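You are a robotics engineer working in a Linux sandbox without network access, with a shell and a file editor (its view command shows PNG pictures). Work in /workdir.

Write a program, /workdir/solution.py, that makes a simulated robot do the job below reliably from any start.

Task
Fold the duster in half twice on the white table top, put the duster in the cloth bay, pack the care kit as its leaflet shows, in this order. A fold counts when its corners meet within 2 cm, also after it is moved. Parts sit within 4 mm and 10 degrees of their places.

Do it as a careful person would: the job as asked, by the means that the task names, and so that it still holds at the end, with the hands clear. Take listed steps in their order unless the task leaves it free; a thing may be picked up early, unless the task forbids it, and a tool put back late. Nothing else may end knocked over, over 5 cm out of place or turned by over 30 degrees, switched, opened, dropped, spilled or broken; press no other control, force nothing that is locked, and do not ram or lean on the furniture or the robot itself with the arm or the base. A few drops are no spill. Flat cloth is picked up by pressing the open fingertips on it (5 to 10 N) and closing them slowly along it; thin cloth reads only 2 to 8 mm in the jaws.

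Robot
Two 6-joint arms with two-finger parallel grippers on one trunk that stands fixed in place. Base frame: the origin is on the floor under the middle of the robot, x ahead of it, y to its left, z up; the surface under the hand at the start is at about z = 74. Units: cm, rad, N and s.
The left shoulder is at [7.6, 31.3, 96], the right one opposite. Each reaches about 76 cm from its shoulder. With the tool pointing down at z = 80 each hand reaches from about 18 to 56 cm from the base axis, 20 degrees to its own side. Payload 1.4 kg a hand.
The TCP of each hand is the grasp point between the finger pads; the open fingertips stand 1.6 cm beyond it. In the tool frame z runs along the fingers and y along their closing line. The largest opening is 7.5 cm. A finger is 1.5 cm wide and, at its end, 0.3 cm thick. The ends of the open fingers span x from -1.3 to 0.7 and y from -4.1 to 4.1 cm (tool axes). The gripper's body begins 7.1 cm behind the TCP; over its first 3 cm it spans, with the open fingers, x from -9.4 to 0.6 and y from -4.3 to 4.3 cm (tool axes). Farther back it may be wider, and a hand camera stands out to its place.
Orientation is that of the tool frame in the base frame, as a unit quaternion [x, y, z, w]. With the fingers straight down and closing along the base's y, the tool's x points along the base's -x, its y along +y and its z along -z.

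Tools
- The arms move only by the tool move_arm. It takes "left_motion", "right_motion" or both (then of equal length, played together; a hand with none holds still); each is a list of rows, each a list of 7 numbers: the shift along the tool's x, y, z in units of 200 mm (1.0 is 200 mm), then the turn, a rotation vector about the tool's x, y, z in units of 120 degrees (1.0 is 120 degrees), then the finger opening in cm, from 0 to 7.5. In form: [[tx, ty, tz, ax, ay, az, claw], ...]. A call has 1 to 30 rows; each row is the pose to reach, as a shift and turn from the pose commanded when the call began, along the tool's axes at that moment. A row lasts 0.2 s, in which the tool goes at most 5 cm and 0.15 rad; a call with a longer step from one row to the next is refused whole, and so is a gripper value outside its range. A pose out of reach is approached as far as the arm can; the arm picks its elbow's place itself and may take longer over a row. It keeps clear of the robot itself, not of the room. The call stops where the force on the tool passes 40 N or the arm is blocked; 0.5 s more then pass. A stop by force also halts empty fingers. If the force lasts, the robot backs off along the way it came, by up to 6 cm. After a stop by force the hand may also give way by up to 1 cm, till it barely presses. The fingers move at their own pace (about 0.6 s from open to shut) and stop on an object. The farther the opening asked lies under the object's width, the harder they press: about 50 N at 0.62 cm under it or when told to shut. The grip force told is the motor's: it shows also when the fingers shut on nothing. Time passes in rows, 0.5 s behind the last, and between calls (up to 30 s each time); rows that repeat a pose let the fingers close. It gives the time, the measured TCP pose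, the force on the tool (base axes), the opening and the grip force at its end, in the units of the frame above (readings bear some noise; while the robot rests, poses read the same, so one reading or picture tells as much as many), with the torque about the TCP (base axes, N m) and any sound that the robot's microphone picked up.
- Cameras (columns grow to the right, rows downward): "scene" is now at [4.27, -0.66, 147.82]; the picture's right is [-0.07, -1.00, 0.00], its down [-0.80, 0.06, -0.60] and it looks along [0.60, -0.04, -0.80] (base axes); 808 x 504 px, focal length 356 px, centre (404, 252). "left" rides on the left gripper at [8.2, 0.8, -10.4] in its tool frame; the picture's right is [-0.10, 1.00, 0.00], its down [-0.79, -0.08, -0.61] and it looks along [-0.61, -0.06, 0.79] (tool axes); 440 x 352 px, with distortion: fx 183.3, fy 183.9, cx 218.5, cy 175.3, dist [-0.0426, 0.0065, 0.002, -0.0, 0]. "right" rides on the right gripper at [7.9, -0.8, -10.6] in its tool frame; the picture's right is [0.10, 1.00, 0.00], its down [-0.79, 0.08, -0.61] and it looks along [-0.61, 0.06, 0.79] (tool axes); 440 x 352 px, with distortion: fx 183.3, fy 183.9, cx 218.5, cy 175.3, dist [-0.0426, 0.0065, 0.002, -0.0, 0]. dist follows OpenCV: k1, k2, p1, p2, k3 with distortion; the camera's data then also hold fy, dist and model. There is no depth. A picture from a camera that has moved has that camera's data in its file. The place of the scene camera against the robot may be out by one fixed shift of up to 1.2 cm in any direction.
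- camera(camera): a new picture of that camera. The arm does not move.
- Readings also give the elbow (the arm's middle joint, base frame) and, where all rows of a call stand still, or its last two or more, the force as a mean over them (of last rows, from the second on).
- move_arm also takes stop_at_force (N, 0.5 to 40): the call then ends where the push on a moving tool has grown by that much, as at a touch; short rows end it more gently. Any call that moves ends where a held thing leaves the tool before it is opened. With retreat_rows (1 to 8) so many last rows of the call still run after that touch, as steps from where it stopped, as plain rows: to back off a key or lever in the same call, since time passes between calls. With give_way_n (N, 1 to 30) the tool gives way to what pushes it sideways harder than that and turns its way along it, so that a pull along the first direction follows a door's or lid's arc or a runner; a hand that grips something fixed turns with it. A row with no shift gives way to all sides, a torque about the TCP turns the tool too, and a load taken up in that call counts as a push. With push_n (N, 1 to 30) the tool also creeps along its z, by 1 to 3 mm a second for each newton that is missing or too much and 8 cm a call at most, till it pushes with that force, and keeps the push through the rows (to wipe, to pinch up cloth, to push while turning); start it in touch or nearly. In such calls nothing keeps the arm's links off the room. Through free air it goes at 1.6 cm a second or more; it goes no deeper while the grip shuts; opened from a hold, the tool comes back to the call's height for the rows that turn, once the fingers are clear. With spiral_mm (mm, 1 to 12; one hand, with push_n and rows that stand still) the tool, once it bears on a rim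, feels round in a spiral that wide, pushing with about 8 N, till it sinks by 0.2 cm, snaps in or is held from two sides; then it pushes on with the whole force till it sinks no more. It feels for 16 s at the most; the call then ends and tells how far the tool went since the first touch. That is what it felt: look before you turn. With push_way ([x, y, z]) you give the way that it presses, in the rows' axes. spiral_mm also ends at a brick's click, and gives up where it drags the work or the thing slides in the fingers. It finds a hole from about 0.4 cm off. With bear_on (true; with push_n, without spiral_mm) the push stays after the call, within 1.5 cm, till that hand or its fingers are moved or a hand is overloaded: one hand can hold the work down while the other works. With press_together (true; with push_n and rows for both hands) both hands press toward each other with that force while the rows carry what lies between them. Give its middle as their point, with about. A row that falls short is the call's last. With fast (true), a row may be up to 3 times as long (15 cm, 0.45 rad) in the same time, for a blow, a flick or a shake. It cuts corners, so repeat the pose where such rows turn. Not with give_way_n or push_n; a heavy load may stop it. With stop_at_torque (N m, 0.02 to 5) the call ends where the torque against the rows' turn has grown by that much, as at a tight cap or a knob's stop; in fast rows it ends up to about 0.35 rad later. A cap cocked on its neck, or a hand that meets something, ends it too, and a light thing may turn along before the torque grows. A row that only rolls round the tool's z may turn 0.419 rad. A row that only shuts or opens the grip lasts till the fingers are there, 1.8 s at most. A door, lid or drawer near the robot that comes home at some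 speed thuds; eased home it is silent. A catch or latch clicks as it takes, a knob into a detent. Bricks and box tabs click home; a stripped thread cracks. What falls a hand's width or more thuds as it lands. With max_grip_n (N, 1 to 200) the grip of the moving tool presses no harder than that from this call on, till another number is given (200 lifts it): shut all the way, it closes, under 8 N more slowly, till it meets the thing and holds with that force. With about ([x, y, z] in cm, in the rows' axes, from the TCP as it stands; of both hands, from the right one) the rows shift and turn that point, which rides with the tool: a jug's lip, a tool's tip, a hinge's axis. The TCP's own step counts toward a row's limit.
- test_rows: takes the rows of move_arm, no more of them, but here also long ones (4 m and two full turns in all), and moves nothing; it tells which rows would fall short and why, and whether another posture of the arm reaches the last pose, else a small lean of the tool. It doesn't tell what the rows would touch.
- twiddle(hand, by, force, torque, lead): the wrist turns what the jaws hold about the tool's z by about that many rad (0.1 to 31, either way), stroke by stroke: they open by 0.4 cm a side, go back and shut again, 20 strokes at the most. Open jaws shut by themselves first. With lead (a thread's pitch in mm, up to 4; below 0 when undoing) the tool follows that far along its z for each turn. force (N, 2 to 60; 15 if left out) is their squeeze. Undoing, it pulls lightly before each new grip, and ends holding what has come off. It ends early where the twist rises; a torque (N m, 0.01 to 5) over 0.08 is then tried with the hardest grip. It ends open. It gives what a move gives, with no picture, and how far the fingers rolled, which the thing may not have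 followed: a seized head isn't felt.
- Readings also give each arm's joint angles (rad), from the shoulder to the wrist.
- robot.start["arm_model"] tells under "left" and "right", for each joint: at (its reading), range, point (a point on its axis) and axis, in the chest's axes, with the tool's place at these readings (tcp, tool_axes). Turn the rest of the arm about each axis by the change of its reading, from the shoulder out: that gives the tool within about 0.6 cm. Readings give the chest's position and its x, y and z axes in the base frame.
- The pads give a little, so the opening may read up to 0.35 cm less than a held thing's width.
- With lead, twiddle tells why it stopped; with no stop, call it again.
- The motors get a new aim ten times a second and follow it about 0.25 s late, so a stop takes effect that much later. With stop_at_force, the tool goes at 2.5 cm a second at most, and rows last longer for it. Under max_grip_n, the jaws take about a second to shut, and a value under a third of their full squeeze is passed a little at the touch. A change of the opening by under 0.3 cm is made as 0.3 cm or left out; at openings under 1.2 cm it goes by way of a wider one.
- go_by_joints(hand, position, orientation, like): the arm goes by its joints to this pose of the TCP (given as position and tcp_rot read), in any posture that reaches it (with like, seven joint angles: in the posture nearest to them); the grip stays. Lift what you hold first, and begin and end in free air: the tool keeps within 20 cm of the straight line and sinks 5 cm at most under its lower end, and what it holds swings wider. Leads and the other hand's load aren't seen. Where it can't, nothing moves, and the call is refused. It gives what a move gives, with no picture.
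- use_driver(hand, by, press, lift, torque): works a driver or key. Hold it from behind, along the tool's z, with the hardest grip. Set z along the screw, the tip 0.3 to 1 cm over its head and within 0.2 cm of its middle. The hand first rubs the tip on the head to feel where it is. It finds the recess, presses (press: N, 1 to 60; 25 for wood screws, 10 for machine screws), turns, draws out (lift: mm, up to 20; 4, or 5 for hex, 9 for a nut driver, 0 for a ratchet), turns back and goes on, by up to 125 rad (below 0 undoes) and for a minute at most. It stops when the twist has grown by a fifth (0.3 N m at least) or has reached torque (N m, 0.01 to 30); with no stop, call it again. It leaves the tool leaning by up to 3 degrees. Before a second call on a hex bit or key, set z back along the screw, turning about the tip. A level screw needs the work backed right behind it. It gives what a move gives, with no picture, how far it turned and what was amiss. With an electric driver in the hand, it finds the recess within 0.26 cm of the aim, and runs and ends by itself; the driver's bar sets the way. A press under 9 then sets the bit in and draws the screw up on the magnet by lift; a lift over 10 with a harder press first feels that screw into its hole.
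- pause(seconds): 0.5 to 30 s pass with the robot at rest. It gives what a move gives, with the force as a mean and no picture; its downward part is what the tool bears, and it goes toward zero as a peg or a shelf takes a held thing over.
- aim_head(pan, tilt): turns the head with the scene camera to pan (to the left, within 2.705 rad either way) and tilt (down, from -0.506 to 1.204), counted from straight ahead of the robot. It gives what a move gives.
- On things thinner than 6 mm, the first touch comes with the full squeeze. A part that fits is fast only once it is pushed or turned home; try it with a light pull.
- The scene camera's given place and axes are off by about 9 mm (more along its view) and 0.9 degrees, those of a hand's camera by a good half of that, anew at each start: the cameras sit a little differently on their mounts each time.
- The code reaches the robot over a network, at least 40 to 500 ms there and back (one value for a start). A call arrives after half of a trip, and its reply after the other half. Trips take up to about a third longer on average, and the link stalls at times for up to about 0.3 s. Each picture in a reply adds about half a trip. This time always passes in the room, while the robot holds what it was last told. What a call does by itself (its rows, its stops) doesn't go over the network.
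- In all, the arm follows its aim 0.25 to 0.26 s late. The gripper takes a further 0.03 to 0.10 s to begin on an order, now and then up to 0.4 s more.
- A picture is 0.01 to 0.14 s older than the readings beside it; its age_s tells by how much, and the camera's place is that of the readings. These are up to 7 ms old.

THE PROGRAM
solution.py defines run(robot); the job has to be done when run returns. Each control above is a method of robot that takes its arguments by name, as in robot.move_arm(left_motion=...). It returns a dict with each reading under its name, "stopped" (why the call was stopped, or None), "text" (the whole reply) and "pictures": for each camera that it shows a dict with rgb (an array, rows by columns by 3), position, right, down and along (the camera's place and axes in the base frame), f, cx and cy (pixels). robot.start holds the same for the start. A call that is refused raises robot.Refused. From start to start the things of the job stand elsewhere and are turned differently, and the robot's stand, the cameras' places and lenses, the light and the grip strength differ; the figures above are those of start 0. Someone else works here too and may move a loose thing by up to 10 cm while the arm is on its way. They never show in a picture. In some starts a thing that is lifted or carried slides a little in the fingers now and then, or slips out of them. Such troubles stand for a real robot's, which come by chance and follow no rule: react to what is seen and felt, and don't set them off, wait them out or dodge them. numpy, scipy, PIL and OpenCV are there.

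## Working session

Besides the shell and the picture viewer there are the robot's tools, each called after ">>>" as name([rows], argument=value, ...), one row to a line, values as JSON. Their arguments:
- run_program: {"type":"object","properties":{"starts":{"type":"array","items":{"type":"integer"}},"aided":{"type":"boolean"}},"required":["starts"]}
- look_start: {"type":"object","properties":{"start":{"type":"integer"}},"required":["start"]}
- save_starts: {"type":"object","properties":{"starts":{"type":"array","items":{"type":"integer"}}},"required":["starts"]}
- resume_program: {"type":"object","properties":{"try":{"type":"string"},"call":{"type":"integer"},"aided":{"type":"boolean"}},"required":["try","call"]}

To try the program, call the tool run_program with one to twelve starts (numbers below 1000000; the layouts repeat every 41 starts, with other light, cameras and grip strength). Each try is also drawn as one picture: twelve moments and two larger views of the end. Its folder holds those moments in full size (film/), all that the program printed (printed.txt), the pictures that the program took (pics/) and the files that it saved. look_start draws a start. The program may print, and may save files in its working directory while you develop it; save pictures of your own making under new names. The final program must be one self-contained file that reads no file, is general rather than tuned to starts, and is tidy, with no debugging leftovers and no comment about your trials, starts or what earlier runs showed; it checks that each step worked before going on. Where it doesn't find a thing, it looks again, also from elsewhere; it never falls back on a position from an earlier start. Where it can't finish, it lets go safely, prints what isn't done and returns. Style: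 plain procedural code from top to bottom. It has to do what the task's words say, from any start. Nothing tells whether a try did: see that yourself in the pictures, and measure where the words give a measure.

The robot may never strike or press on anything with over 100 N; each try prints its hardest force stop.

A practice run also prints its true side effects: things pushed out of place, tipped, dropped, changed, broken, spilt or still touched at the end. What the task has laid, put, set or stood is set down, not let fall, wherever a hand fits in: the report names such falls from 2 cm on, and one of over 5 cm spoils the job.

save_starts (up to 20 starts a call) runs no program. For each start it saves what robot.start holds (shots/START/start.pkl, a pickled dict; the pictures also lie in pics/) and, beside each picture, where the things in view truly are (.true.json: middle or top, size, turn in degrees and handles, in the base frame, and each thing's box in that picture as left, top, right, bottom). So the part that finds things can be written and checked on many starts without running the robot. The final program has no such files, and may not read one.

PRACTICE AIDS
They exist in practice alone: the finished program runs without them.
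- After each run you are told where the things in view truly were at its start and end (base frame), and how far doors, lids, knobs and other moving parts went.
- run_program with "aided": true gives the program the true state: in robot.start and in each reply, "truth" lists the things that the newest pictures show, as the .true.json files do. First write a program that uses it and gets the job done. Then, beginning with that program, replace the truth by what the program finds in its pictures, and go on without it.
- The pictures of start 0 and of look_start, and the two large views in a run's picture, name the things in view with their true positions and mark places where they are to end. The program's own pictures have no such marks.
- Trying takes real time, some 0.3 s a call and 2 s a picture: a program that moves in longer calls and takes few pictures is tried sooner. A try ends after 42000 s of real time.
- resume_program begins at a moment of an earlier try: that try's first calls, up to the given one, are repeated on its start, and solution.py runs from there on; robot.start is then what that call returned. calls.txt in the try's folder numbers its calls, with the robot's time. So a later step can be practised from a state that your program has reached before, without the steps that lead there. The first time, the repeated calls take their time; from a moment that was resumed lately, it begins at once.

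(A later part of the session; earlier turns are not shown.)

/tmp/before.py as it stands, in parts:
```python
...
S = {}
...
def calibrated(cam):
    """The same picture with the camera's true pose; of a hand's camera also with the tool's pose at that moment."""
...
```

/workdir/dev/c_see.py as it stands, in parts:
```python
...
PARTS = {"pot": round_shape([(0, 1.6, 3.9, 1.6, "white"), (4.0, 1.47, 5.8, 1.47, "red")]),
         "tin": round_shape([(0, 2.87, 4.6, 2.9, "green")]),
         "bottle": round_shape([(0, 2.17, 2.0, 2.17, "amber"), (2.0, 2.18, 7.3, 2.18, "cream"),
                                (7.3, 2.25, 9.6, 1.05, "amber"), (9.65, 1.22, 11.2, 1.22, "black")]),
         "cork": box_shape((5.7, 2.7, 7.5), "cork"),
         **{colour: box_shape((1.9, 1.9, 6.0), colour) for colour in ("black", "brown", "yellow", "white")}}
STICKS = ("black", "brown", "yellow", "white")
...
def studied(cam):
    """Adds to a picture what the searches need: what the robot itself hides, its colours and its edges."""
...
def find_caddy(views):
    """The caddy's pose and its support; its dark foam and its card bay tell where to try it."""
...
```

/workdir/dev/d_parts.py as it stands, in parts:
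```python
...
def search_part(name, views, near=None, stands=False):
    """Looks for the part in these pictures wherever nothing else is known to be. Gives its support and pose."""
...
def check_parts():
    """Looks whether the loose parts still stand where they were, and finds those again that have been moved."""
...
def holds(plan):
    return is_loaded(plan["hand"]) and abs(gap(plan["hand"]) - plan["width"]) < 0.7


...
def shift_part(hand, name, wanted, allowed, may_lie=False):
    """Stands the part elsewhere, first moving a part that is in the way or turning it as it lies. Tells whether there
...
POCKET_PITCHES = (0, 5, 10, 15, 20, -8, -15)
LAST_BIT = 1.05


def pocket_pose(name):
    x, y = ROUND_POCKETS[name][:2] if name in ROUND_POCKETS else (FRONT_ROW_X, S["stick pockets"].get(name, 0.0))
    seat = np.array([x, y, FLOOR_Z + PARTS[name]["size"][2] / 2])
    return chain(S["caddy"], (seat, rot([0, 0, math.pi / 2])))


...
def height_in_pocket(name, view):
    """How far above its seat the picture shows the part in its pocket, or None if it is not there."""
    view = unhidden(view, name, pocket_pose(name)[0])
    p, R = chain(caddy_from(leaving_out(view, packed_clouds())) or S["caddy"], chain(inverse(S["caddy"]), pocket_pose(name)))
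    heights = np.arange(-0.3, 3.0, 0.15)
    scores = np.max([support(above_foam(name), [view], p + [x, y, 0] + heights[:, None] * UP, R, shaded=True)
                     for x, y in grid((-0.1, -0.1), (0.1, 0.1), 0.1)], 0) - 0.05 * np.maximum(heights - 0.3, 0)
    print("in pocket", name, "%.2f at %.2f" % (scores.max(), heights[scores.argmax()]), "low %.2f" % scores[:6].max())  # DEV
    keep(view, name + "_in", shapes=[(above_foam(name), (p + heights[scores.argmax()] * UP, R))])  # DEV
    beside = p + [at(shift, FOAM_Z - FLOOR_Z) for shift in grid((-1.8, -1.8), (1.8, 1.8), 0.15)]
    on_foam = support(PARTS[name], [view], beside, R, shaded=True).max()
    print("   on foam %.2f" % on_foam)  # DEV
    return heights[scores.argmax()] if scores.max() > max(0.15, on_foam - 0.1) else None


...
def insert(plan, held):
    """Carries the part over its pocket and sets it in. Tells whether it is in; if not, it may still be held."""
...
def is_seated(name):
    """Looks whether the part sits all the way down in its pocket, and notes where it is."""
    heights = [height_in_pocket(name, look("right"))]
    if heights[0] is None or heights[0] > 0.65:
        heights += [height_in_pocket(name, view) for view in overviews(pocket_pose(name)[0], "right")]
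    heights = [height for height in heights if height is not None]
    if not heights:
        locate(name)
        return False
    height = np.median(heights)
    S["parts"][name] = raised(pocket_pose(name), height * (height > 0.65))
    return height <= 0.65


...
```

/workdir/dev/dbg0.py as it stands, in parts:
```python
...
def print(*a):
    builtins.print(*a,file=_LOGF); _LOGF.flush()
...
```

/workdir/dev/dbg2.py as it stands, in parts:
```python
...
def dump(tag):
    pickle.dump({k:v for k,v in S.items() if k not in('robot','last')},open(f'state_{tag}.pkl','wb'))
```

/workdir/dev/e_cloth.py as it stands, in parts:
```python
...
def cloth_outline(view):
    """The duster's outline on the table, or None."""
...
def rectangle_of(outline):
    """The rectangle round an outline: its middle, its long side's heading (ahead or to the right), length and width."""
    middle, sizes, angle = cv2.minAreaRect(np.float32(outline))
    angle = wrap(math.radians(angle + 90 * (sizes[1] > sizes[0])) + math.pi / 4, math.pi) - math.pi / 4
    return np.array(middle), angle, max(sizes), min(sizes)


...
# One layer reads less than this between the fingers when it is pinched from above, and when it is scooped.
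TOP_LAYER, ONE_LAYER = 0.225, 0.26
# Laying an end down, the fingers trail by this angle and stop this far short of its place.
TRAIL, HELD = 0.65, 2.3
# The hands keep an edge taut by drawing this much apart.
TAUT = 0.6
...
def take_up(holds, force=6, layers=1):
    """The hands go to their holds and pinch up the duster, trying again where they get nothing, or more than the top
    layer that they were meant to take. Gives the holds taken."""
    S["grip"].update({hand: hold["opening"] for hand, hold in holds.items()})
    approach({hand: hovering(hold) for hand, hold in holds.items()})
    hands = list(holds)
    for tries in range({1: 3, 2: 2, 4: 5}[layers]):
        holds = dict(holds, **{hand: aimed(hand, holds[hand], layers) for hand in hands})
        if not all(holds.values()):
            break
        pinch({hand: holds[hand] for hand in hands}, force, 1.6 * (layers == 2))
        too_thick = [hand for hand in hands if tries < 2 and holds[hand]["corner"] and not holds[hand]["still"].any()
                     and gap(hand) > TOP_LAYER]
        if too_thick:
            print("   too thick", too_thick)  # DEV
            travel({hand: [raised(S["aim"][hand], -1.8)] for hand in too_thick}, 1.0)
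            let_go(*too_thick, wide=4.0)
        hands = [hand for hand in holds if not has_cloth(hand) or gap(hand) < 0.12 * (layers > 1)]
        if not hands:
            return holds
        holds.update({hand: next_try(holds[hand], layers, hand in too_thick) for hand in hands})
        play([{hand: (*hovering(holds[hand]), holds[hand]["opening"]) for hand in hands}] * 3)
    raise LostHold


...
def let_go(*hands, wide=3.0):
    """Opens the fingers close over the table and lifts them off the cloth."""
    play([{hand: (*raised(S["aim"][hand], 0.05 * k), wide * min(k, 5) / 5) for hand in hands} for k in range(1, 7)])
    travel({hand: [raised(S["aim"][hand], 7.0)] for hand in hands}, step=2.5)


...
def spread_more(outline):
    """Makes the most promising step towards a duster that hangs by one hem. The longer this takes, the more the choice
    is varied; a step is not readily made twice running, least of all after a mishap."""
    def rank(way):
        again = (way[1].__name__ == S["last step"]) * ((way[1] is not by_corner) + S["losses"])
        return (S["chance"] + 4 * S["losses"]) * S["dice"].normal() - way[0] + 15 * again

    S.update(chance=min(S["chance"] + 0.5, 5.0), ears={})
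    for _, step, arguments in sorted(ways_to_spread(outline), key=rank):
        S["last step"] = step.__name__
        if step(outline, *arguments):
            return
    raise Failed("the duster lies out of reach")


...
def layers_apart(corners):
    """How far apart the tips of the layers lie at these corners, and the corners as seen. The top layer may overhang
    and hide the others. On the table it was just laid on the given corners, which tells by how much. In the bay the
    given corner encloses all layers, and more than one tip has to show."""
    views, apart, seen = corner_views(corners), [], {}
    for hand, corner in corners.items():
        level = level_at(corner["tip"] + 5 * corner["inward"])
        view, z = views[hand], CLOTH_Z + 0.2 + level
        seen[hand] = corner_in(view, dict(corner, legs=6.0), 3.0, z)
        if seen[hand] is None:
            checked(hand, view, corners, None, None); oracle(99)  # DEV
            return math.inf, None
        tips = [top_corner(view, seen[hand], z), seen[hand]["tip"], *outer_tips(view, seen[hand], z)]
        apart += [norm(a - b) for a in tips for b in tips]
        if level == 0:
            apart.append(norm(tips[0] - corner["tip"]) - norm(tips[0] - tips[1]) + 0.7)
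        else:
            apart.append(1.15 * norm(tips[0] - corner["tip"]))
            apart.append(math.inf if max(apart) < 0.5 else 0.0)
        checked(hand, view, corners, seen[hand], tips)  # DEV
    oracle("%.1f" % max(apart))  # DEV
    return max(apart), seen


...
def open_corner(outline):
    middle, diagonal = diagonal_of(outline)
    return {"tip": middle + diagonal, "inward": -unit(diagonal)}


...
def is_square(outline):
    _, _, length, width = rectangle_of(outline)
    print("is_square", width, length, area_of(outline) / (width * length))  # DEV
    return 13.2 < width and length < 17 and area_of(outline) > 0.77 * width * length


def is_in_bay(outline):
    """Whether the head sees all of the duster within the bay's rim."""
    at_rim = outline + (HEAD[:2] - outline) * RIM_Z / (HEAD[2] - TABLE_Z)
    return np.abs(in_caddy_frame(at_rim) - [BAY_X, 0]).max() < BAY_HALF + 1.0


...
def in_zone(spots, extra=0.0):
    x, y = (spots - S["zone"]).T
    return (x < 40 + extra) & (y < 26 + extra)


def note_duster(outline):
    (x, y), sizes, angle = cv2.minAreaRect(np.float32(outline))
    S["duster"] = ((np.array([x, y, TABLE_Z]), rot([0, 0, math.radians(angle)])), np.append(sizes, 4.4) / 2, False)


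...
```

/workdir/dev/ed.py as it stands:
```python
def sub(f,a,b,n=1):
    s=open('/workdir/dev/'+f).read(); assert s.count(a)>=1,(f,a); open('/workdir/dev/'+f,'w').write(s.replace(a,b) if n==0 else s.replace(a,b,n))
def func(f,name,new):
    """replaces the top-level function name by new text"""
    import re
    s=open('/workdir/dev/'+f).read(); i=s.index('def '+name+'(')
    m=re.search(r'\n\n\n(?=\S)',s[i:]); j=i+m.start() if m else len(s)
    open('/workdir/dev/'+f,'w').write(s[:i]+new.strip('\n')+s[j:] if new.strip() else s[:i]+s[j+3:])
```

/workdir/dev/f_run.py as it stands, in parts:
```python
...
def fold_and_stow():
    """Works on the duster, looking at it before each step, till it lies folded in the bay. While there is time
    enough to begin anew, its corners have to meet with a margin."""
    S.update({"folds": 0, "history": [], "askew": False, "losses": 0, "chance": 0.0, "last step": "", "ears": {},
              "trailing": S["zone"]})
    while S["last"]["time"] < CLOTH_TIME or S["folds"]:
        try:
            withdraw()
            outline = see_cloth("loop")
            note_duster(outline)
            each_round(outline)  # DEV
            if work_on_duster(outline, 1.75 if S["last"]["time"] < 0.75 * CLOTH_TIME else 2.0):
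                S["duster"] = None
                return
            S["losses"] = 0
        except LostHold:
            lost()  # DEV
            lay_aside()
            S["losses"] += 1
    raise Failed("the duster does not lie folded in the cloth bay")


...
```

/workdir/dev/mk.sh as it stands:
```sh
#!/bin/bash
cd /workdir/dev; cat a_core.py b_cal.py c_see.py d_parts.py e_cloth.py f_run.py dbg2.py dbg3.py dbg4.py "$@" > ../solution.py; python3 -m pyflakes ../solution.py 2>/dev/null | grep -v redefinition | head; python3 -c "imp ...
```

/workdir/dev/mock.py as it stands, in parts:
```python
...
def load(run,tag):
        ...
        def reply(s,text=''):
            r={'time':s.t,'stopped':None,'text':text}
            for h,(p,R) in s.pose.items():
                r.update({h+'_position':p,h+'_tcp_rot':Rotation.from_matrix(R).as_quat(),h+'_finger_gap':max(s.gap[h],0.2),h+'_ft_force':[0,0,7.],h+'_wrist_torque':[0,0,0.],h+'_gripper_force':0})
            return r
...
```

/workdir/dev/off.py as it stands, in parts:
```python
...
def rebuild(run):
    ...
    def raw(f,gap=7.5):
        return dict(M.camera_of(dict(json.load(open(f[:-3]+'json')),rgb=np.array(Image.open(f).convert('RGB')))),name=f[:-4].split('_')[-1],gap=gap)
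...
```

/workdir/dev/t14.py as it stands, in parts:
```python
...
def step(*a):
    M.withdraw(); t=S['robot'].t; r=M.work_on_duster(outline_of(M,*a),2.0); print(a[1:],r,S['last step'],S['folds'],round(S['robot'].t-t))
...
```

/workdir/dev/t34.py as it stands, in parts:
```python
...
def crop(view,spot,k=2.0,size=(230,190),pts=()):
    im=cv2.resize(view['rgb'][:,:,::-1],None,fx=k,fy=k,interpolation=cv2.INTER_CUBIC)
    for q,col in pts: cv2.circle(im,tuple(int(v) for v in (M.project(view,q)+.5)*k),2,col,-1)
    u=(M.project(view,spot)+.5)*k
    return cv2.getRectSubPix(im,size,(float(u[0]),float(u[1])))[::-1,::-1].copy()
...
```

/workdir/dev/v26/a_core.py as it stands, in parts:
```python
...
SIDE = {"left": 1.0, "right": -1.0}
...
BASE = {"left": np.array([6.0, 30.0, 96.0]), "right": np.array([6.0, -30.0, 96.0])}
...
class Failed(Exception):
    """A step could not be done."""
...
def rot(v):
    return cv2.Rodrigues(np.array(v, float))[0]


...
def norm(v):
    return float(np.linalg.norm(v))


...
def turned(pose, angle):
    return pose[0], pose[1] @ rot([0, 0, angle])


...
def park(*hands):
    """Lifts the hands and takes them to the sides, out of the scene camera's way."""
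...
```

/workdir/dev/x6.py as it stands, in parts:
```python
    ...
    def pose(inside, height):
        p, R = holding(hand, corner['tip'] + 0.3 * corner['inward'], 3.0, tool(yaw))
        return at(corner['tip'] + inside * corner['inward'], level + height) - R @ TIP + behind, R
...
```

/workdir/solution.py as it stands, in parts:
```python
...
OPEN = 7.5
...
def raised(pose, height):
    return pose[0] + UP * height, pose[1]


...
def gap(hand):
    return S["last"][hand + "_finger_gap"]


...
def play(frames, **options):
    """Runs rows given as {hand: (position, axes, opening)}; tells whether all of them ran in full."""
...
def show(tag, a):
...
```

```bash
cd /workdir/dev; cat > t51.py <<'EOF'
from off import *
import time
M=rebuild('216_start33'); S=M.S; S['truth']={}; M.print=lambda *a:None
print({k:v[0] for k,v in S['parts'].items()},S['zone'],S['table'])
print([(round(t),os.path.basename(f)[:-4]) for t,f in M.files if 100<t<330])
EOF
python3 t51.py; head -20 /workdir/runs/216_start33/printed.txt; cat mock.py
```

```text
{'pot': array([48.26, 18.6 , 76.9 ]), 'tin': array([67.94, 20.42, 76.3 ]), 'bottle': array([66.11, 36.71, 79.6 ]), 'cork': array([28.22, 10.6 , 77.75]), 'black': array([38.68, 19.79, 77.  ]), 'brown': array([36.67, 40.46, 77.  ]), 'yellow': array([54.41,  8.37, 77.  ]), 'white': array([37.25, 31.16, 77.  ])} [25.   -0.81] [56.64 -2.31]
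[(100, '089_left'), (110, '096_scene'), (116, '099_left'), (120, '104_left'), (124, '108_left'), (131, '113_scene'), (138, '115_left'), (141, '118_left'), (147, '120_scene'), (152, '123_left'), (156, '128_left'), (159, '130_left'), (164, '134_left'), (172, '140_scene'), (178, '142_left'), (181, '145_left'), (186, '150_left'), (191, '152_left'), (199, '158_scene'), (200, '159_scene'), (207, '161_left'), (232, '172_scene'), (239, '174_right'), (281, '194_scene'), (286, '196_right'), (306, '205_scene'), (314, '207_left')]
The part 'pot' has slipped.
Not done: folding the duster and putting it in the cloth bay (the duster is not to be found).
Not done: packing the part 'pot' (the part 'pot' is not to be found).
Not done: packing the part 'pot' (the part 'pot' is not to be found).
In place: tin, bottle, cork, black, brown, yellow, white
"""Ideal arms without cloth, to run code paths offline. usage: from mock import *; M=load(run,tag)"""
import os,pickle,glob,importlib.util,numpy as np,math,sys
from scipy.spatial.transform import Rotation
def load(run,tag):
    os.makedirs('/tmp/mock',exist_ok=True); os.chdir('/tmp/mock')
    spec=importlib.util.spec_from_file_location('sol','/workdir/solution.py'); M=importlib.util.module_from_spec(spec); spec.loader.exec_module(M)
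    import builtins; M.print=builtins.print
    S=M.S; S.update(pickle.load(open(f'/workdir/runs/{run}/state_{tag}.pkl','rb')))
    class Robot:
        class Refused(Exception): pass
        def __init__(s): s.pose=dict(S['sent']); s.gap={h:7.5 for h in M.SIDE}; s.t=0; s.low=9
        def reply(s,text=''):
            r={'time':s.t,'stopped':None,'text':text}
            for h,(p,R) in s.pose.items():
                r.update({h+'_position':p,h+'_tcp_rot':Rotation.from_matrix(R).as_quat(),h+'_finger_gap':max(s.gap[h],0.2),h+'_ft_force':[0,0,7.],h+'_wrist_torque':[0,0,0.],h+'_gripper_force':0})
            return r
        def move_arm(s,**k):
            for h in M.SIDE:
                rows=k.get(h+'_motion')
                if not rows: continue
                assert len(rows)<=30
                p0=s.pose[h]; last=p0
                for i,r in enumerate(rows):
                    p=M.chain(p0,(np.array(r[:3])*20,M.rot(np.array(r[3:6])*math.radians(120))))
                    assert M.norm(p[0]-last[0])<=(15 if k.get('fast') else 5) and M.norm(M.rotvec(last[1].T@p[1]))<=0.15,(h,i,M.norm(p[0]-last[0]),M.norm(M.rotvec(last[1].T@p[1])))
                    q=M.joints_for(h,*p); m=np.minimum(q-M.LOW,M.HIGH-q)
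                    if m.min()<0: print('LIMIT',h,p[0].round(1),m.round(2),[f.name for f in __import__('traceback').extract_stack()][-6:-2])
                    last=p
                s.pose[h]=last; s.gap[h]=rows[-1][6]; n=len(rows)
            s.t+=0.2*n+0.8
            return s.reply()
        def test_rows(s,**k): return s.reply()
        def pause(s,seconds): return s.reply()
    S['robot']=Robot(); M.note(S['robot'].reply())
    V={h:pickle.load(open(glob.glob(f'/workdir/runs/081_start19/v*_one{h}.pkl')[0],'rb'))['view'] for h in M.SIDE}
    def picture(name):
        if name=='scene': return dict(V['left'],name='scene')
        return dict(V[name],pose=M.chain(S['pose'][name],S['fix'][name]['mount']),tool=S['pose'][name],gap=M.gap(name))
    M.picture=picture
    M.corner_in=lambda view,corner,reach,z=0:dict(corner,blunt=False,fit=.8)
    return M
def outline_of(M,middle,angle,length,width):
    c=np.array([[1,1],[-1,1],[-1,-1],[1,-1],[1,1]])*[length/2,width/2]@M.rot([0,0,angle])[:2,:2].T+middle
    return np.vstack([np.linspace(a,b,round(M.norm(b-a)/0.25),endpoint=False) for a,b in zip(c,c[1:])])
```

```bash
cd /workdir/dev; cat > t51.py <<'EOF'
from off import *
import time,mock
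M=rebuild('216_start33'); S=M.S; S['truth']={}; M.print=lambda *a:None
F={os.path.basename(f)[:-4]:f for t,f in M.files}
V=[M.view(F[k]) for k in ('159_scene',)]
old=dict(S['parts'])
for n in ('pot','cork','black','yellow'): S['parts'].pop(n)
for n in ('cork','black','yellow'):
    s,p=M.search_part(n,V,stands=True); print(n,round(s,2),p[0]); S['parts'][n]=p
s,p=M.search_part('pot',[M.view(F[k]) for k in ('113_scene',)]); print(s,p[0])
s,p=M.search_part('pot',[M.view(F[k]) for k in ('113_scene','115_left','118_left')],p[0]); print(s,p[0],p[1][:,2]); S['parts']['pot']=p
M.note_duster(M.cloth_outline(V[0])); print(S['duster'])
pickle.dump({k:S[k] for k in ('parts','duster','caddy','table','zone')},open('/tmp/pot33.pkl','wb'))
Image.fromarray(V[0]['rgb']).crop((150,100,650,450)).resize((1000,700)).save('/tmp/a.png')
EOF
python3 t51.py &
cat > t52.py <<'EOF'
from off import *
import cv2
M=rebuild('216_start36'); S=M.S; S['truth']={}; M.print=lambda *a:None; M.checked=lambda *a:print('tips',np.array(a[4]).round(1).tolist()); M.keep=lambda *a,**k:None
F={os.path.basename(f)[:-4]:f for t,f in M.files}
print([(round(t),os.path.basename(f)[:-4]) for t,f in M.files if 6080<t<6150])
sc=[f for t,f in M.files if t<6104 and 'scene' in f][-1]; S['parts']={}
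o=M.cloth_outline(M.view(sc)); S['open corner']=2.3; c=M.open_corner(o); print(c,M.rectangle_of(o))
out=[]
for k in ('2940_right','2949_right'):
    v=M.view(F[k]); M.corner_views=lambda c:{'right':v}; print(M.layers_apart({'right':c}))
    out.append(dict(S=dict({k:v for k,v in S.items() if k not in('robot','last')},far={'right':c}),view=M.calibrated(M.raw(F[k])),truth=[[[0,0,0],[3.9,0,0]]]))
    pickle.dump(out[-1],open('/workdir/runs/216_start36/v%s_chk3right.pkl'%k[:4],'wb'))
EOF
python3 t52.py; wait
```

```text
[(6102, '2938_scene'), (6105, '2940_right'), (6126, '2949_right'), (6129, '2951_scene'), (6130, '2952_scene'), (6134, '2955_left'), (6137, '2959_left'), (6140, '2963_left'), (6144, '2966_left')]
{'tip': array([ 34.24, -43.17]), 'inward': array([ 0.92, -0.39])} (array([ 44.66, -47.58]), -1.1860867616559236, 16.43515968322754, 15.560779571533203)
tips [[35.5, -43.7], [34.2, -43.4], [35.6, -45.5], [35.6, -44.8], [35.5, -42.8], [35.5, -43.1]]
cork 0.75 [28.64 35.31 77.75]
black 0.63 [29.95 44.47 77.  ]
yellow 0.61 [37.45 48.9  77.  ]
0.49655118351683275 [50.3  13.81 75.6 ]
0.5352972917310705 [50.46 13.92 75.6 ] [ 0.43 -0.9  -0.  ]
((array([50.86, -1.23, 74.  ]), array([[ 0.04, -1.  ,  0.  ],
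       [ 1.  ,  0.04,  0.  ],
       [ 0.  ,  0.  ,  1.  ]])), array([11.15,  5.22,  2.2 ]), False)
Traceback (most recent call last):
  File "/workdir/dev/t52.py", line 10, in <module>
    v=M.view(F[k]); M.corner_views=lambda c:{'right':v}; print(M.layers_apart({'right':c}))
                                                               ~~~~~~~~~~~~~~^^^^^^^^^^^^^
  File "/workdir/solution.py", line 2648, in layers_apart
    oracle("%.1f" % max(apart))  # DEV
    ~~~~~~^^^^^^^^^^^^^^^^^^^^^
  File "/workdir/solution.py", line 3082, in oracle
    if S['folds'] == 1: print('FOLDED', strip_err(heading(0)), meet)
       ~^^^^^^^^^
KeyError: 'folds'
```

View /tmp/a.png

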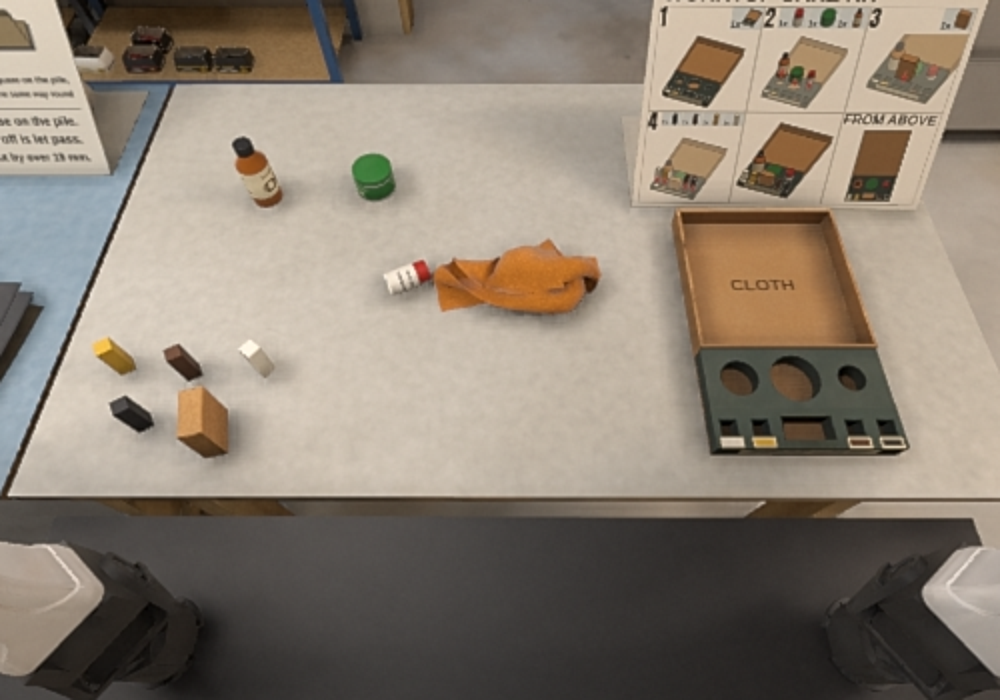

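```bash
cd /workdir/dev; cat > /tmp/e.py <<'EOF'
import sys; sys.path.insert(0,'/workdir/dev')
from ed import *
func('e_cloth.py','clear_zone','''
def clear_zone():
    """Stands the parts that are in the duster's way farther to the left. A fallen one may first have to be turned."""
    for _ in range(16):
        check_parts()
        extra = {name: 5.0 if name == "bottle" else PARTS[name]["size"][0] / 2 - 1 for name in S["parts"]}
        names = [name for name, pose in S["parts"].items() if in_zone(pose[0][:2], extra[name])]
        names.sort(key=lambda name: (name != "bottle", name in STICKS, norm(S["parts"][name][0][:2] - BASE["left"][:2])))
        if not any(shift_part(hand, name, S["zone"] + [8, 40], lambda spots: ~in_zone(spots, extra[name] + 1.5), may_lie)
                   for hand, may_lie in (("left", False), ("left", True), ("right", True)) for name in names):
            break
        park(*SIDE)
''')
EOF
python3 /tmp/e.py; ./mk.sh l2.py; grep -n -A14 '^def park' a_core.py
cat > t53.py <<'EOF'
from mock import *
import time
M=load('213_start86','turned182'); S=M.S; M.print=lambda *a:None
moves=[]
def take(plan): S['parts'][plan['name']]=plan['goal']; moves.append((plan['hand'],plan['name'],round(math.degrees(plan['pitch'])),plan['goal'][0].round().tolist(),plan['goal'][1][:,2].round(1).tolist())); return 1
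M.take=take; M.stand=lambda *a:True; M.check_parts=M.park=lambda *a:None
for turn in (0,0.8,1.6,-1.0):
    S.update(pickle.load(open('/tmp/pot33.pkl','rb'))); p,R=S['parts']['pot']; S['parts']['pot']=(p,M.rot([0,0,turn])@R)
    moves.clear(); t=time.time(); M.clear_zone(); print(turn,moves,round(time.time()-t),flush=True)
EOF
timeout 60 python3 t53.py &
sed -i "s/M.keep=lambda/M.oracle=M.keep=lambda/" t52.py; python3 t52.py; wait
```

```text
314:def park(*hands):
315-    """Lifts the hands and takes them to the sides, out of the scene camera's way."""
316-    ways = {}
317-    for hand in hands:
318-        p, R = S["aim"][hand]
319-        rest = (np.array([22.0, 52.0 * SIDE[hand], 100.0]), tool(0.9 * SIDE[hand], 0.1))
320-        if norm(p - rest[0]) > 3:
321-            up = with_room(hand, (at(p, max(p[2], 94.0)), R))
322-            ways[hand] = [up, (np.array([max(up[0][0], 30.0), up[0][1], up[0][2]]), R) if abs(p[1]) < 44 else up, rest]
323-    if ways and not travel(ways):
324-        for hand, way in ways.items():
325-            if not travel({hand: [(S["aim"][hand][0] + [6, 0, 3], S["aim"][hand][1]), way[-1]]}):
326-                regain_posture(hand, way[-1])
327-
328-
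[(6102, '2938_scene'), (6105, '2940_right'), (6126, '2949_right'), (6129, '2951_scene'), (6130, '2952_scene'), (6134, '2955_left'), (6137, '2959_left'), (6140, '2963_left'), (6144, '2966_left')]
{'tip': array([ 34.24, -43.17]), 'inward': array([ 0.92, -0.39])} (array([ 44.66, -47.58]), -1.1860867616559236, 16.43515968322754, 15.560779571533203)
tips [[35.5, -43.7], [34.2, -43.4], [35.6, -45.5], [35.6, -44.8], [35.5, -42.8], [35.5, -43.1]]
(2.7235901315181583, {'right': {'tip': array([ 34.24, -43.37]), 'inward': array([ 0.97, -0.25]), 'legs': 6.0, 'blunt': np.False_, 'fit': np.float64(0.561502410062305)}})
tips [[35.3, -43.5], [34.1, -43.4]]
(1.2975778106359481, {'right': {'tip': array([ 34.14, -43.37]), 'inward': array([ 0.96, -0.29]), 'legs': 6.0, 'blunt': np.False_, 'fit': np.float64(0.6064345764784511)}})
0 [('left', 'pot', 90, [36.0, 6.0, 76.0], [0.3, 1.0, -0.0]), ('left', 'pot', 48, [45.0, 36.0, 77.0], [0.0, 0.0, 1.0])] 1
0.8 [('left', 'pot', 110, [36.0, 6.0, 76.0], [0.7, 0.8, -0.0]), ('left', 'pot', 48, [45.0, 36.0, 77.0], [0.0, 0.0, 1.0])] 1
1.6 [('left', 'pot', 90, [36.0, 6.0, 76.0], [0.3, 1.0, -0.0]), ('left', 'pot', 48, [45.0, 36.0, 77.0], [0.0, 0.0, 1.0])] 1
-1.0 [('left', 'pot', 48, [45.0, 36.0, 77.0], [0.0, 0.0, 1.0])] 0
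```

```bash
cd /workdir/dev; cat > t54.py <<'EOF'
from t34 import *
T=[]
M.checked=lambda *a:T.append(a); M.oracle=lambda *a:None; R=[]
for f in sorted(glob.glob('/workdir/runs/'+sys.argv[1])):
    d=pickle.load(open(f,'rb')); S.update(d['S']); view=M.studied(d['view'])
    if not d['truth']: continue
    M.corner_views=lambda c:{view['name']:view}; C=np.array(d['truth'][0])
    try: m,seen=M.layers_apart(d['S']['far'])
    except Exception as e: print(f[-28:],repr(e)); continue
    R.append('%.1f %.2f fit %.2f tips %d %s'%(np.linalg.norm(C[:,None]-C,axis=2).max(),m,seen['right']['fit'] if seen else 0,len(T[-1][4] or []),f[-31:-14]))
print('\n'.join(sorted(R)))
EOF
timeout 100 python3 t54.py '*/v*chk3right.pkl'
```

```text
0.4 1.03 fit 0.71 tips 6 213_start101/v140
0.5 1.05 fit 0.80 tips 6 /213_start91/v159
0.7 0.81 fit 0.82 tips 6 /199_start51/v113
0.8 0.65 fit 0.75 tips 6 /213_start99/v245
0.8 0.85 fit 0.70 tips 2 /205_start63/v069
0.9 0.58 fit 0.78 tips 6 /213_start95/v169
0.9 0.78 fit 0.78 tips 6 /213_start95/v077
0.9 1.03 fit 0.80 tips 6 /213_start99/v153
1.0 0.80 fit 0.66 tips 6 /205_start63/v180
1.0 0.98 fit 0.83 tips 6 213_start109/v181
1.1 1.13 fit 0.80 tips 6 213_start109/v116
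1.3 1.01 fit 0.79 tips 6 s/185_start5/v070
1.3 1.39 fit 0.76 tips 2 213_start104/v136
1.3 1.64 fit 0.82 tips 6 /205_start61/v229
1.4 1.19 fit 0.81 tips 6 /199_start26/v063
1.4 1.19 fit 0.81 tips 6 /199_start27/v163
1.5 1.55 fit 0.76 tips 2 213_start104/v133
1.6 1.35 fit 0.72 tips 6 /213_start99/v150
1.7 1.62 fit 0.73 tips 6 /205_start59/v068
1.7 1.76 fit 0.80 tips 6 213_start112/v215
1.7 2.09 fit 0.81 tips 6 s/174_start1/v013
1.8 1.69 fit 0.80 tips 6 213_start112/v218
1.9 1.08 fit 0.80 tips 6 /164_start29/v082
2.1 1.86 fit 0.76 tips 6 /199_start30/v099
2.2 1.80 fit 0.78 tips 6 213_start101/v070
2.5 3.40 fit 0.72 tips 6 /205_start50/v178
2.6 2.77 fit 0.81 tips 6 s/172_start1/v013
2.8 2.63 fit 0.81 tips 6 /184_start22/v077
2.8 inf fit 0.82 tips 6 /205_start60/v152
3.0 2.81 fit 0.65 tips 6 /205_start70/v105
3.0 2.92 fit 0.68 tips 6 /199_start49/v075
3.1 3.79 fit 0.72 tips 6 s/173_start1/v014
3.3 3.50 fit 0.67 tips 6 s/171_start1/v028
3.9 1.30 fit 0.61 tips 2 216_start36/v2949
3.9 2.72 fit 0.56 tips 6 216_start36/v2940
4.5 0.93 fit 0.81 tips 6 /213_start99/v076
```

>>> save_starts(starts=[31,32,38,39,40])

```text
shots/31: start.pkl, pics/000_scene.true.json, pics/000_right.true.json, pics/000_left.true.json
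shots/32: start.pkl, pics/000_scene.true.json, pics/000_right.true.json, pics/000_left.true.json
shots/38: start.pkl, pics/000_scene.true.json, pics/000_right.true.json, pics/000_left.true.json
shots/39: start.pkl, pics/000_scene.true.json, pics/000_right.true.json, pics/000_left.true.json
shots/40: start.pkl, pics/000_scene.true.json, pics/000_right.true.json, pics/000_left.true.json
```

```bash
cd /workdir/dev; for n in cork pot tin bottle black brown yellow white; do echo -n "$n: "; grep -h "in pocket $n" /workdir/runs/{19,20,21}*/log.txt 2>/dev/null | sed "s/.*in pocket $n //" | awk '$3<=0.65{print $1}' | sort -n | tr '\n' ' ' | cut -c1-150; echo; done
cat > t55.py <<'EOF'
from off import *
M=rebuild('216_start33'); S=M.S; S['truth']={}; import builtins; M.print=builtins.print; M.keep=lambda *a,**k:None
S['packed']=['tin','bottle']; 
sc=[f for t,f in M.files if t<1753 and 'scene' in f][-1]; S['caddy']=M.find_caddy([M.view(sc)])[1]
S['parts']={n:M.pocket_pose(n) for n in S['packed']}
for t,f in M.files:
    if 1755<t<1790:
        print(t,f[-14:])
        if 'right' in f: print(M.height_in_pocket('cork',M.view(f,3.6)))
EOF
timeout 60 python3 t55.py
```

```text
cork: 0.62 0.62 0.71 0.72 0.72 0.74 0.74 0.75 0.75 0.76 0.76 0.77 0.77 0.77 0.77 0.79 

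pot: 0.72 0.74 0.74 0.76 0.76 0.76 0.77 0.77 0.77 0.78 0.78 0.78 0.78 0.78 0.79 0.79 0.79 0.79 0.79 0.79 0.80 0.80 0.80 

tin: 0.68 0.68 0.69 0.72 0.73 0.73 0.73 0.73 0.73 0.73 0.73 0.73 0.74 0.74 0.74 0.74 0.75 0.76 0.77 

bottle: 0.64 0.65 0.65 0.66 0.66 0.66 0.67 0.67 0.67 0.67 0.68 0.68 0.68 0.69 0.70 0.70 0.71 0.71 0.73 0.73 

black: 0.59 0.61 0.61 0.62 0.63 0.64 0.64 0.64 0.65 0.65 0.66 0.67 0.69 0.69 0.70 0.71 0.72 0.73 0.74 0.74 0.74 0.75 0.75 0.75 0.75 

brown: 0.54 0.60 0.61 0.61 0.61 0.61 0.62 0.62 0.62 0.62 0.63 0.63 0.63 0.64 0.64 0.64 0.64 0.65 0.65 0.68 0.71 0.71 0.71 0.73 

yellow: 0.58 0.58 0.60 0.60 0.61 0.61 0.62 0.62 0.64 0.64 0.64 0.64 0.65 0.66 0.66 0.69 0.71 0.73 0.74 0.74 0.75 0.75 0.75 0.76 0.77 

white: 0.47 0.49 0.49 0.50 0.51 0.51 0.52 0.53 0.53 0.54 0.57 0.63 0.64 0.64 0.67 0.68 0.69 0.69 0.69 0.70 0.71 0.73 0.73 0.73 0.76 

1755.9 /882_right.png
caddy_from 0.76 [-0.001, 0.001, 0.001, -0.015]
in pocket cork 0.15 at 1.80 low 0.03
   on foam 0.27
None
1757.7 /884_right.png
caddy_from 0.75 [0.0, 0.001, 0.003, -0.016]
in pocket cork 0.16 at 1.50 low 0.04
   on foam 0.32
None
1767.3 /889_right.png
caddy_from 0.77 [-0.0, 0.002, 0.001, -0.012]
in pocket cork 0.26 at 0.30 low 0.26
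   on foam 0.32
0.3
1772.1 /892_scene.png
1772.9 /893_scene.png
1780.6 s/898_left.png
1783.6 s/901_left.png
1786.2 s/903_left.png
```

```bash
cd /workdir/dev; cat > /tmp/e.py <<'EOF'
import sys; sys.path.insert(0,'/workdir/dev')
from ed import *
sub('e_cloth.py','''    given corner encloses all layers, and more than one tip has to show."""''','''    given corner encloses all layers, its legs have to be straight, and more than one tip has to show."""''')
sub('e_cloth.py','apart.append(math.inf if max(apart) < 0.5 else 0.0)','apart.append(math.inf if max(apart) < 0.5 or seen[hand]["fit"] < 0.64 else 0.0)')
sub('d_parts.py','''    return heights[scores.argmax()] if scores.max() > max(0.15, on_foam - 0.1) else None''',
'''    height = heights[scores.argmax()]
    return height if scores.max() > max(0.15 if height > SEATED else 0.35, on_foam - 0.1) else None''')
sub('d_parts.py','''LAST_BIT = 1.05
''','''LAST_BIT = 1.05
# A part that shows no higher than this above its seat is all the way in.
SEATED = 0.65
''')
sub('d_parts.py','heights[0] > 0.65','heights[0] > SEATED')
sub('d_parts.py','(height > 0.65)','(height > SEATED)')
sub('d_parts.py','return height <= 0.65','return height <= SEATED')
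sub('e_cloth.py','''    play([{hand: (*raised(S["aim"][hand], 0.05 * k), wide * min(k, 5) / 5) for hand in hands} for k in range(1, 7)])''',
'''    play([{hand: (*raised(S["aim"][hand], 0.05 * k), min(int(gap(hand)) + wide * min(k, 5) / 5, OPEN)) for hand in hands}
          for k in range(1, 7)])''')
sub('e_cloth.py','''        too_thick = [hand for hand in hands if tries < 2 and holds[hand]["corner"] and not holds[hand]["still"].any()
                     and gap(hand) > TOP_LAYER]''','''        top_only = [hand for hand in hands if tries < 2 and holds[hand]["corner"] and not holds[hand]["still"].any()]
        too_thick = [hand for hand in hands if gap(hand) > (TOP_LAYER if hand in top_only else ONLY_CLOTH)]''')
sub('e_cloth.py','''TOP_LAYER, ONE_LAYER = 0.225, 0.26
''','''TOP_LAYER, ONE_LAYER = 0.225, 0.26
# What reads more than this is not only cloth.
ONLY_CLOTH = 1.5
''')
sub('e_cloth.py','''    is varied; a step is not readily made twice running, least of all after a mishap."""''','''    is varied; a step is not readily made twice running, least of all after a mishap, and hardly more than five times."""''')
sub('e_cloth.py','''        return (S["chance"] + 4''','''        again += 3 * (S["spreads"][-5:] == 5 * [way[1].__name__])
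        return (S["chance"] + 4''')
sub('e_cloth.py','''        if step(outline, *arguments):
''','''        if step(outline, *arguments):
            S["spreads"].append(step.__name__)
''')
sub('f_run.py','''"trailing": S["zone"]})''','''"spreads": [], "trailing": S["zone"]})''')
EOF
python3 /tmp/e.py; python3 build.py; python3 undefined.py 1; diff v26/solution.py ../solution.py; grep -n 'history\|spread' t14.py; timeout 40 python3 t14.py | tail -12; for k in 31 32 33 34 35 37; do tail -1 ../runs/216_start$k/calls.txt | cut -c1-30; done
```

```text
2773 lines; longest 128
undefined set()
unused ['run'] []
834,835c834,836
< def find_part(name, views, spots, level, fallen):
<     """The best pose of the part resting on this level at one of the spots, with its support."""
---
> def find_part(name, views, spots, level, fallen, close):
>     """The best pose of the part resting on this level at one of the spots, with its support. From close by, the
>     standing bottle is known by its outline, since its glass may look grey."""
846c847,848
<         best = max(best, best_pose(PARTS[name], views, tried, level + half, turns), key=lambda pair: pair[0])
---
>         found = best_pose(PARTS[name], views, tried, level + half, turns, close and name == "bottle" and not fallen)
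>         best = max(best, found, key=lambda pair: pair[0])
948c950
<                 score, pose = find_part(name, views, spots[free & there], level, fallen)
---
>                 score, pose = find_part(name, views, spots[free & there], level, fallen, near is not None)
1267a1270,1271
> # A part that shows no higher than this above its seat is all the way in.
> SEATED = 0.65
1402c1406,1407
<     return heights[scores.argmax()] if scores.max() > max(0.15, on_foam - 0.1) else None
---
>     height = heights[scores.argmax()]
>     return height if scores.max() > max(0.15 if height > SEATED else 0.35, on_foam - 0.1) else None
1511c1516
<     if heights[0] is None or heights[0] > 0.65:
---
>     if heights[0] is None or heights[0] > SEATED:
1518,1519c1523,1524
<     S["parts"][name] = raised(pocket_pose(name), height * (height > 0.65))
<     return height <= 0.65
---
>     S["parts"][name] = raised(pocket_pose(name), height * (height > SEATED))
>     return height <= SEATED
1711a1717,1718
> # What reads more than this is not only cloth.
> ONLY_CLOTH = 1.5
1951,1952c1958,1959
<         too_thick = [hand for hand in hands if tries < 2 and holds[hand]["corner"] and not holds[hand]["still"].any()
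<                      and gap(hand) > TOP_LAYER]
---
>         top_only = [hand for hand in hands if tries < 2 and holds[hand]["corner"] and not holds[hand]["still"].any()]
>         too_thick = [hand for hand in hands if gap(hand) > (TOP_LAYER if hand in top_only else ONLY_CLOTH)]
1978c1985,1986
<     play([{hand: (*raised(S["aim"][hand], 0.05 * k), wide * min(k, 5) / 5) for hand in hands} for k in range(1, 7)])
---
>     play([{hand: (*raised(S["aim"][hand], 0.05 * k), min(int(gap(hand)) + wide * min(k, 5) / 5, OPEN)) for hand in hands}
>           for k in range(1, 7)])
2214c2222
<     is varied; a step is not readily made twice running, least of all after a mishap."""
---
>     is varied; a step is not readily made twice running, least of all after a mishap, and hardly more than five times."""
2216a2225
>         again += 3 * (S["spreads"][-5:] == 5 * [way[1].__name__])
2222a2232
>             S["spreads"].append(step.__name__)
2561c2571
<     given corner encloses all layers, and more than one tip has to show."""
---
>     given corner encloses all layers, its legs have to be straight, and more than one tip has to show."""
2575c2585
<             apart.append(math.inf if max(apart) < 0.5 else 0.0)
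---
>             apart.append(math.inf if max(apart) < 0.5 or seen[hand]["fit"] < 0.64 else 0.0)
2637c2647
<     """Stands the parts that are in the duster's way farther to the left."""
---
>     """Stands the parts that are in the duster's way farther to the left. A fallen one may first have to be turned."""
2643,2644c2653,2654
<         if not any(shift_part("left", name, S["zone"] + [8, 40], lambda spots: ~in_zone(spots, extra[name] + 1.5))
<                    for name in names):
---
>         if not any(shift_part(hand, name, S["zone"] + [8, 40], lambda spots: ~in_zone(spots, extra[name] + 1.5), may_lie)
>                    for hand, may_lie in (("left", False), ("left", True), ("right", True)) for name in names):
2646,2647c2656
<         park("left")
< 
---
>         park(*SIDE)
2652c2661
< CLOTH_TIME = 8000
---
> CLOTH_TIME = 17000
2700c2709
<               "trailing": S["zone"]})
---
>               "spreads": [], "trailing": S["zone"]})
5:S.update({'dice': np.random.default_rng(0), 'history': [], 'losses': 0, 'askew': False, 'folds': 0, 'chance': 0.0, 'last step': '', 'ears': {}, 'trailing': S['zone']})
1143 1665.6 s move_arm
1248 2389.1 s move_arm
1197 2320.3 s move_arm
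2799 5574.6 s move_arm
3823 8537.4 s pause
4327 8573.5 s pause
Traceback (most recent call last):
  File "/workdir/dev/t14.py", line 10, in <module>
    step(z+[14,0],1.5,20,10)
    ~~~~^^^^^^^^^^^^^^^^^^^^
  File "/workdir/dev/t14.py", line 8, in step
    M.withdraw(); t=S['robot'].t; r=M.work_on_duster(outline_of(M,*a),2.0); print(a[1:],r,S['last step'],S['folds'],round(S['robot'].t-t))
                                    ~~~~~~~~~~~~~~~~^^^^^^^^^^^^^^^^^^^^^^
  File "/workdir/solution.py", line 2701, in work_on_duster
    spread_more(outline)
    ~~~~~~~~~~~^^^^^^^^^
  File "/workdir/solution.py", line 2229, in spread_more
    for _, step, arguments in sorted(ways_to_spread(outline), key=rank):
                              ~~~~~~^^^^^^^^^^^^^^^^^^^^^^^^^^^^^^^^^^^
  File "/workdir/solution.py", line 2225, in rank
    again += 3 * (S["spreads"][-5:] == 5 * [way[1].__name__])
                  ~^^^^^^^^^^^
KeyError: 'spreads'
```

```bash
cd /workdir/dev; sed -i "s/'ears': {},/'ears': {}, 'spreads': [],/" t14.py; timeout 40 python3 t14.py | tail -12
mkdir -p v27; cp a_core.py b_cal.py c_see.py d_parts.py e_cloth.py f_run.py ../solution.py v27/
sed "s#/workdir/solution.py#/workdir/dev/v27/solution.py#" off.py > off27.py
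cat > t56.py <<'EOF'
from off27 import *
for k in (34,31,32,38,39,40):
    M=rebuild('216_start%d'%k); S=M.S; S['parts']={}
    for i,(t,f) in enumerate(M.files):
        if 'right' not in f or t<300: continue
        p=json.load(open(f[:-3]+'json'))['position']
        if p[1]>S['caddy'][0][1]+16 or t>M.files[-1][0]-250: continue
        sc=M.view([g for _,g in M.files[:i] if 'scene' in g][-1]); S['caddy']=M.find_caddy([sc])[1]; o=M.cloth_outline(sc)
        if o is None or not(M.is_in_bay(o) and M.is_square(o)): continue
        S['open corner']=2.3; v=M.view(f); M.corner_views=lambda c:{'right':v}; m,seen=M.layers_apart({'right':M.open_corner(o)})
        print(k,t,round(m,2),seen and round(seen['right']['fit'],2),flush=True)
        if m<1.25: break
EOF
nohup timeout 900 python3 t56.py > /tmp/t56.txt 2>&1 &
cat v27/solution.py - > ../solution.py <<'EOF'


import time as _time
_run, _work, _note = run, work_on_duster, note
_began = _time.monotonic()


def work_on_duster(outline, apart):
    if S["last"]["time"] > (900 if S["folds"] and not S["askew"] else 620):
        raise Failed("cut off on purpose for this check")
    return _work(outline, apart)


def note(reply):
    if reply["time"] > 1400 or _time.monotonic() - _began > 2600:
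        raise RuntimeError("check cut off on purpose")
    return _note(reply)


def run(robot):
    _run(robot)
    print(S["last"]["time"], S.get("spreads"))
    raise RuntimeError("shortened check, not the finished program")
EOF
grep -n -A12 '^def note(' v27/solution.py; python3 -c "import ast;ast.parse(open('/workdir/solution.py').read())"
```

```text
(1.57, 29, 20) False by_edge 0 28
(1.57, 29, 28.8) False brush 0 21
(1.57, 29, 28.8) False by_edge 1 82
(1.57, 29, 14.5) False by_edge 1 17
(0, 29, 14.5) False by_edge 2 81
(0, 14.6, 14.5) False by_edge 2 17
(0, 14.6, 14.5) False by_edge 3 26
(0, 14.6, 14.5) True by_edge 3 25
(1.57, 29, 14.5) False by_edge 0 28
(0, 29, 14.5) False by_edge 0 52
(1.57, 29.6, 29.6) False brush 0 21
(1.57, 29.6, 29.6) False by_edge 1 82
178:def note(reply):
179-    S["last"] = reply
180-    for hand in SIDE:
181-        S["read"][hand] = (np.array(reply[hand + "_position"], float),
182-                           Rotation.from_quat(reply[hand + "_tcp_rot"]).as_matrix())
183-        S["pose"][hand] = true_pose(hand, S["read"][hand])
184-    return reply
185-
186-
187-def resync(*hands):
188-    """Takes the pose that a hand has reached as the one commanded."""
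189-    for hand in hands:
190-        S["sent"][hand], S["aim"][hand] = S["read"][hand], S["pose"][hand]
```

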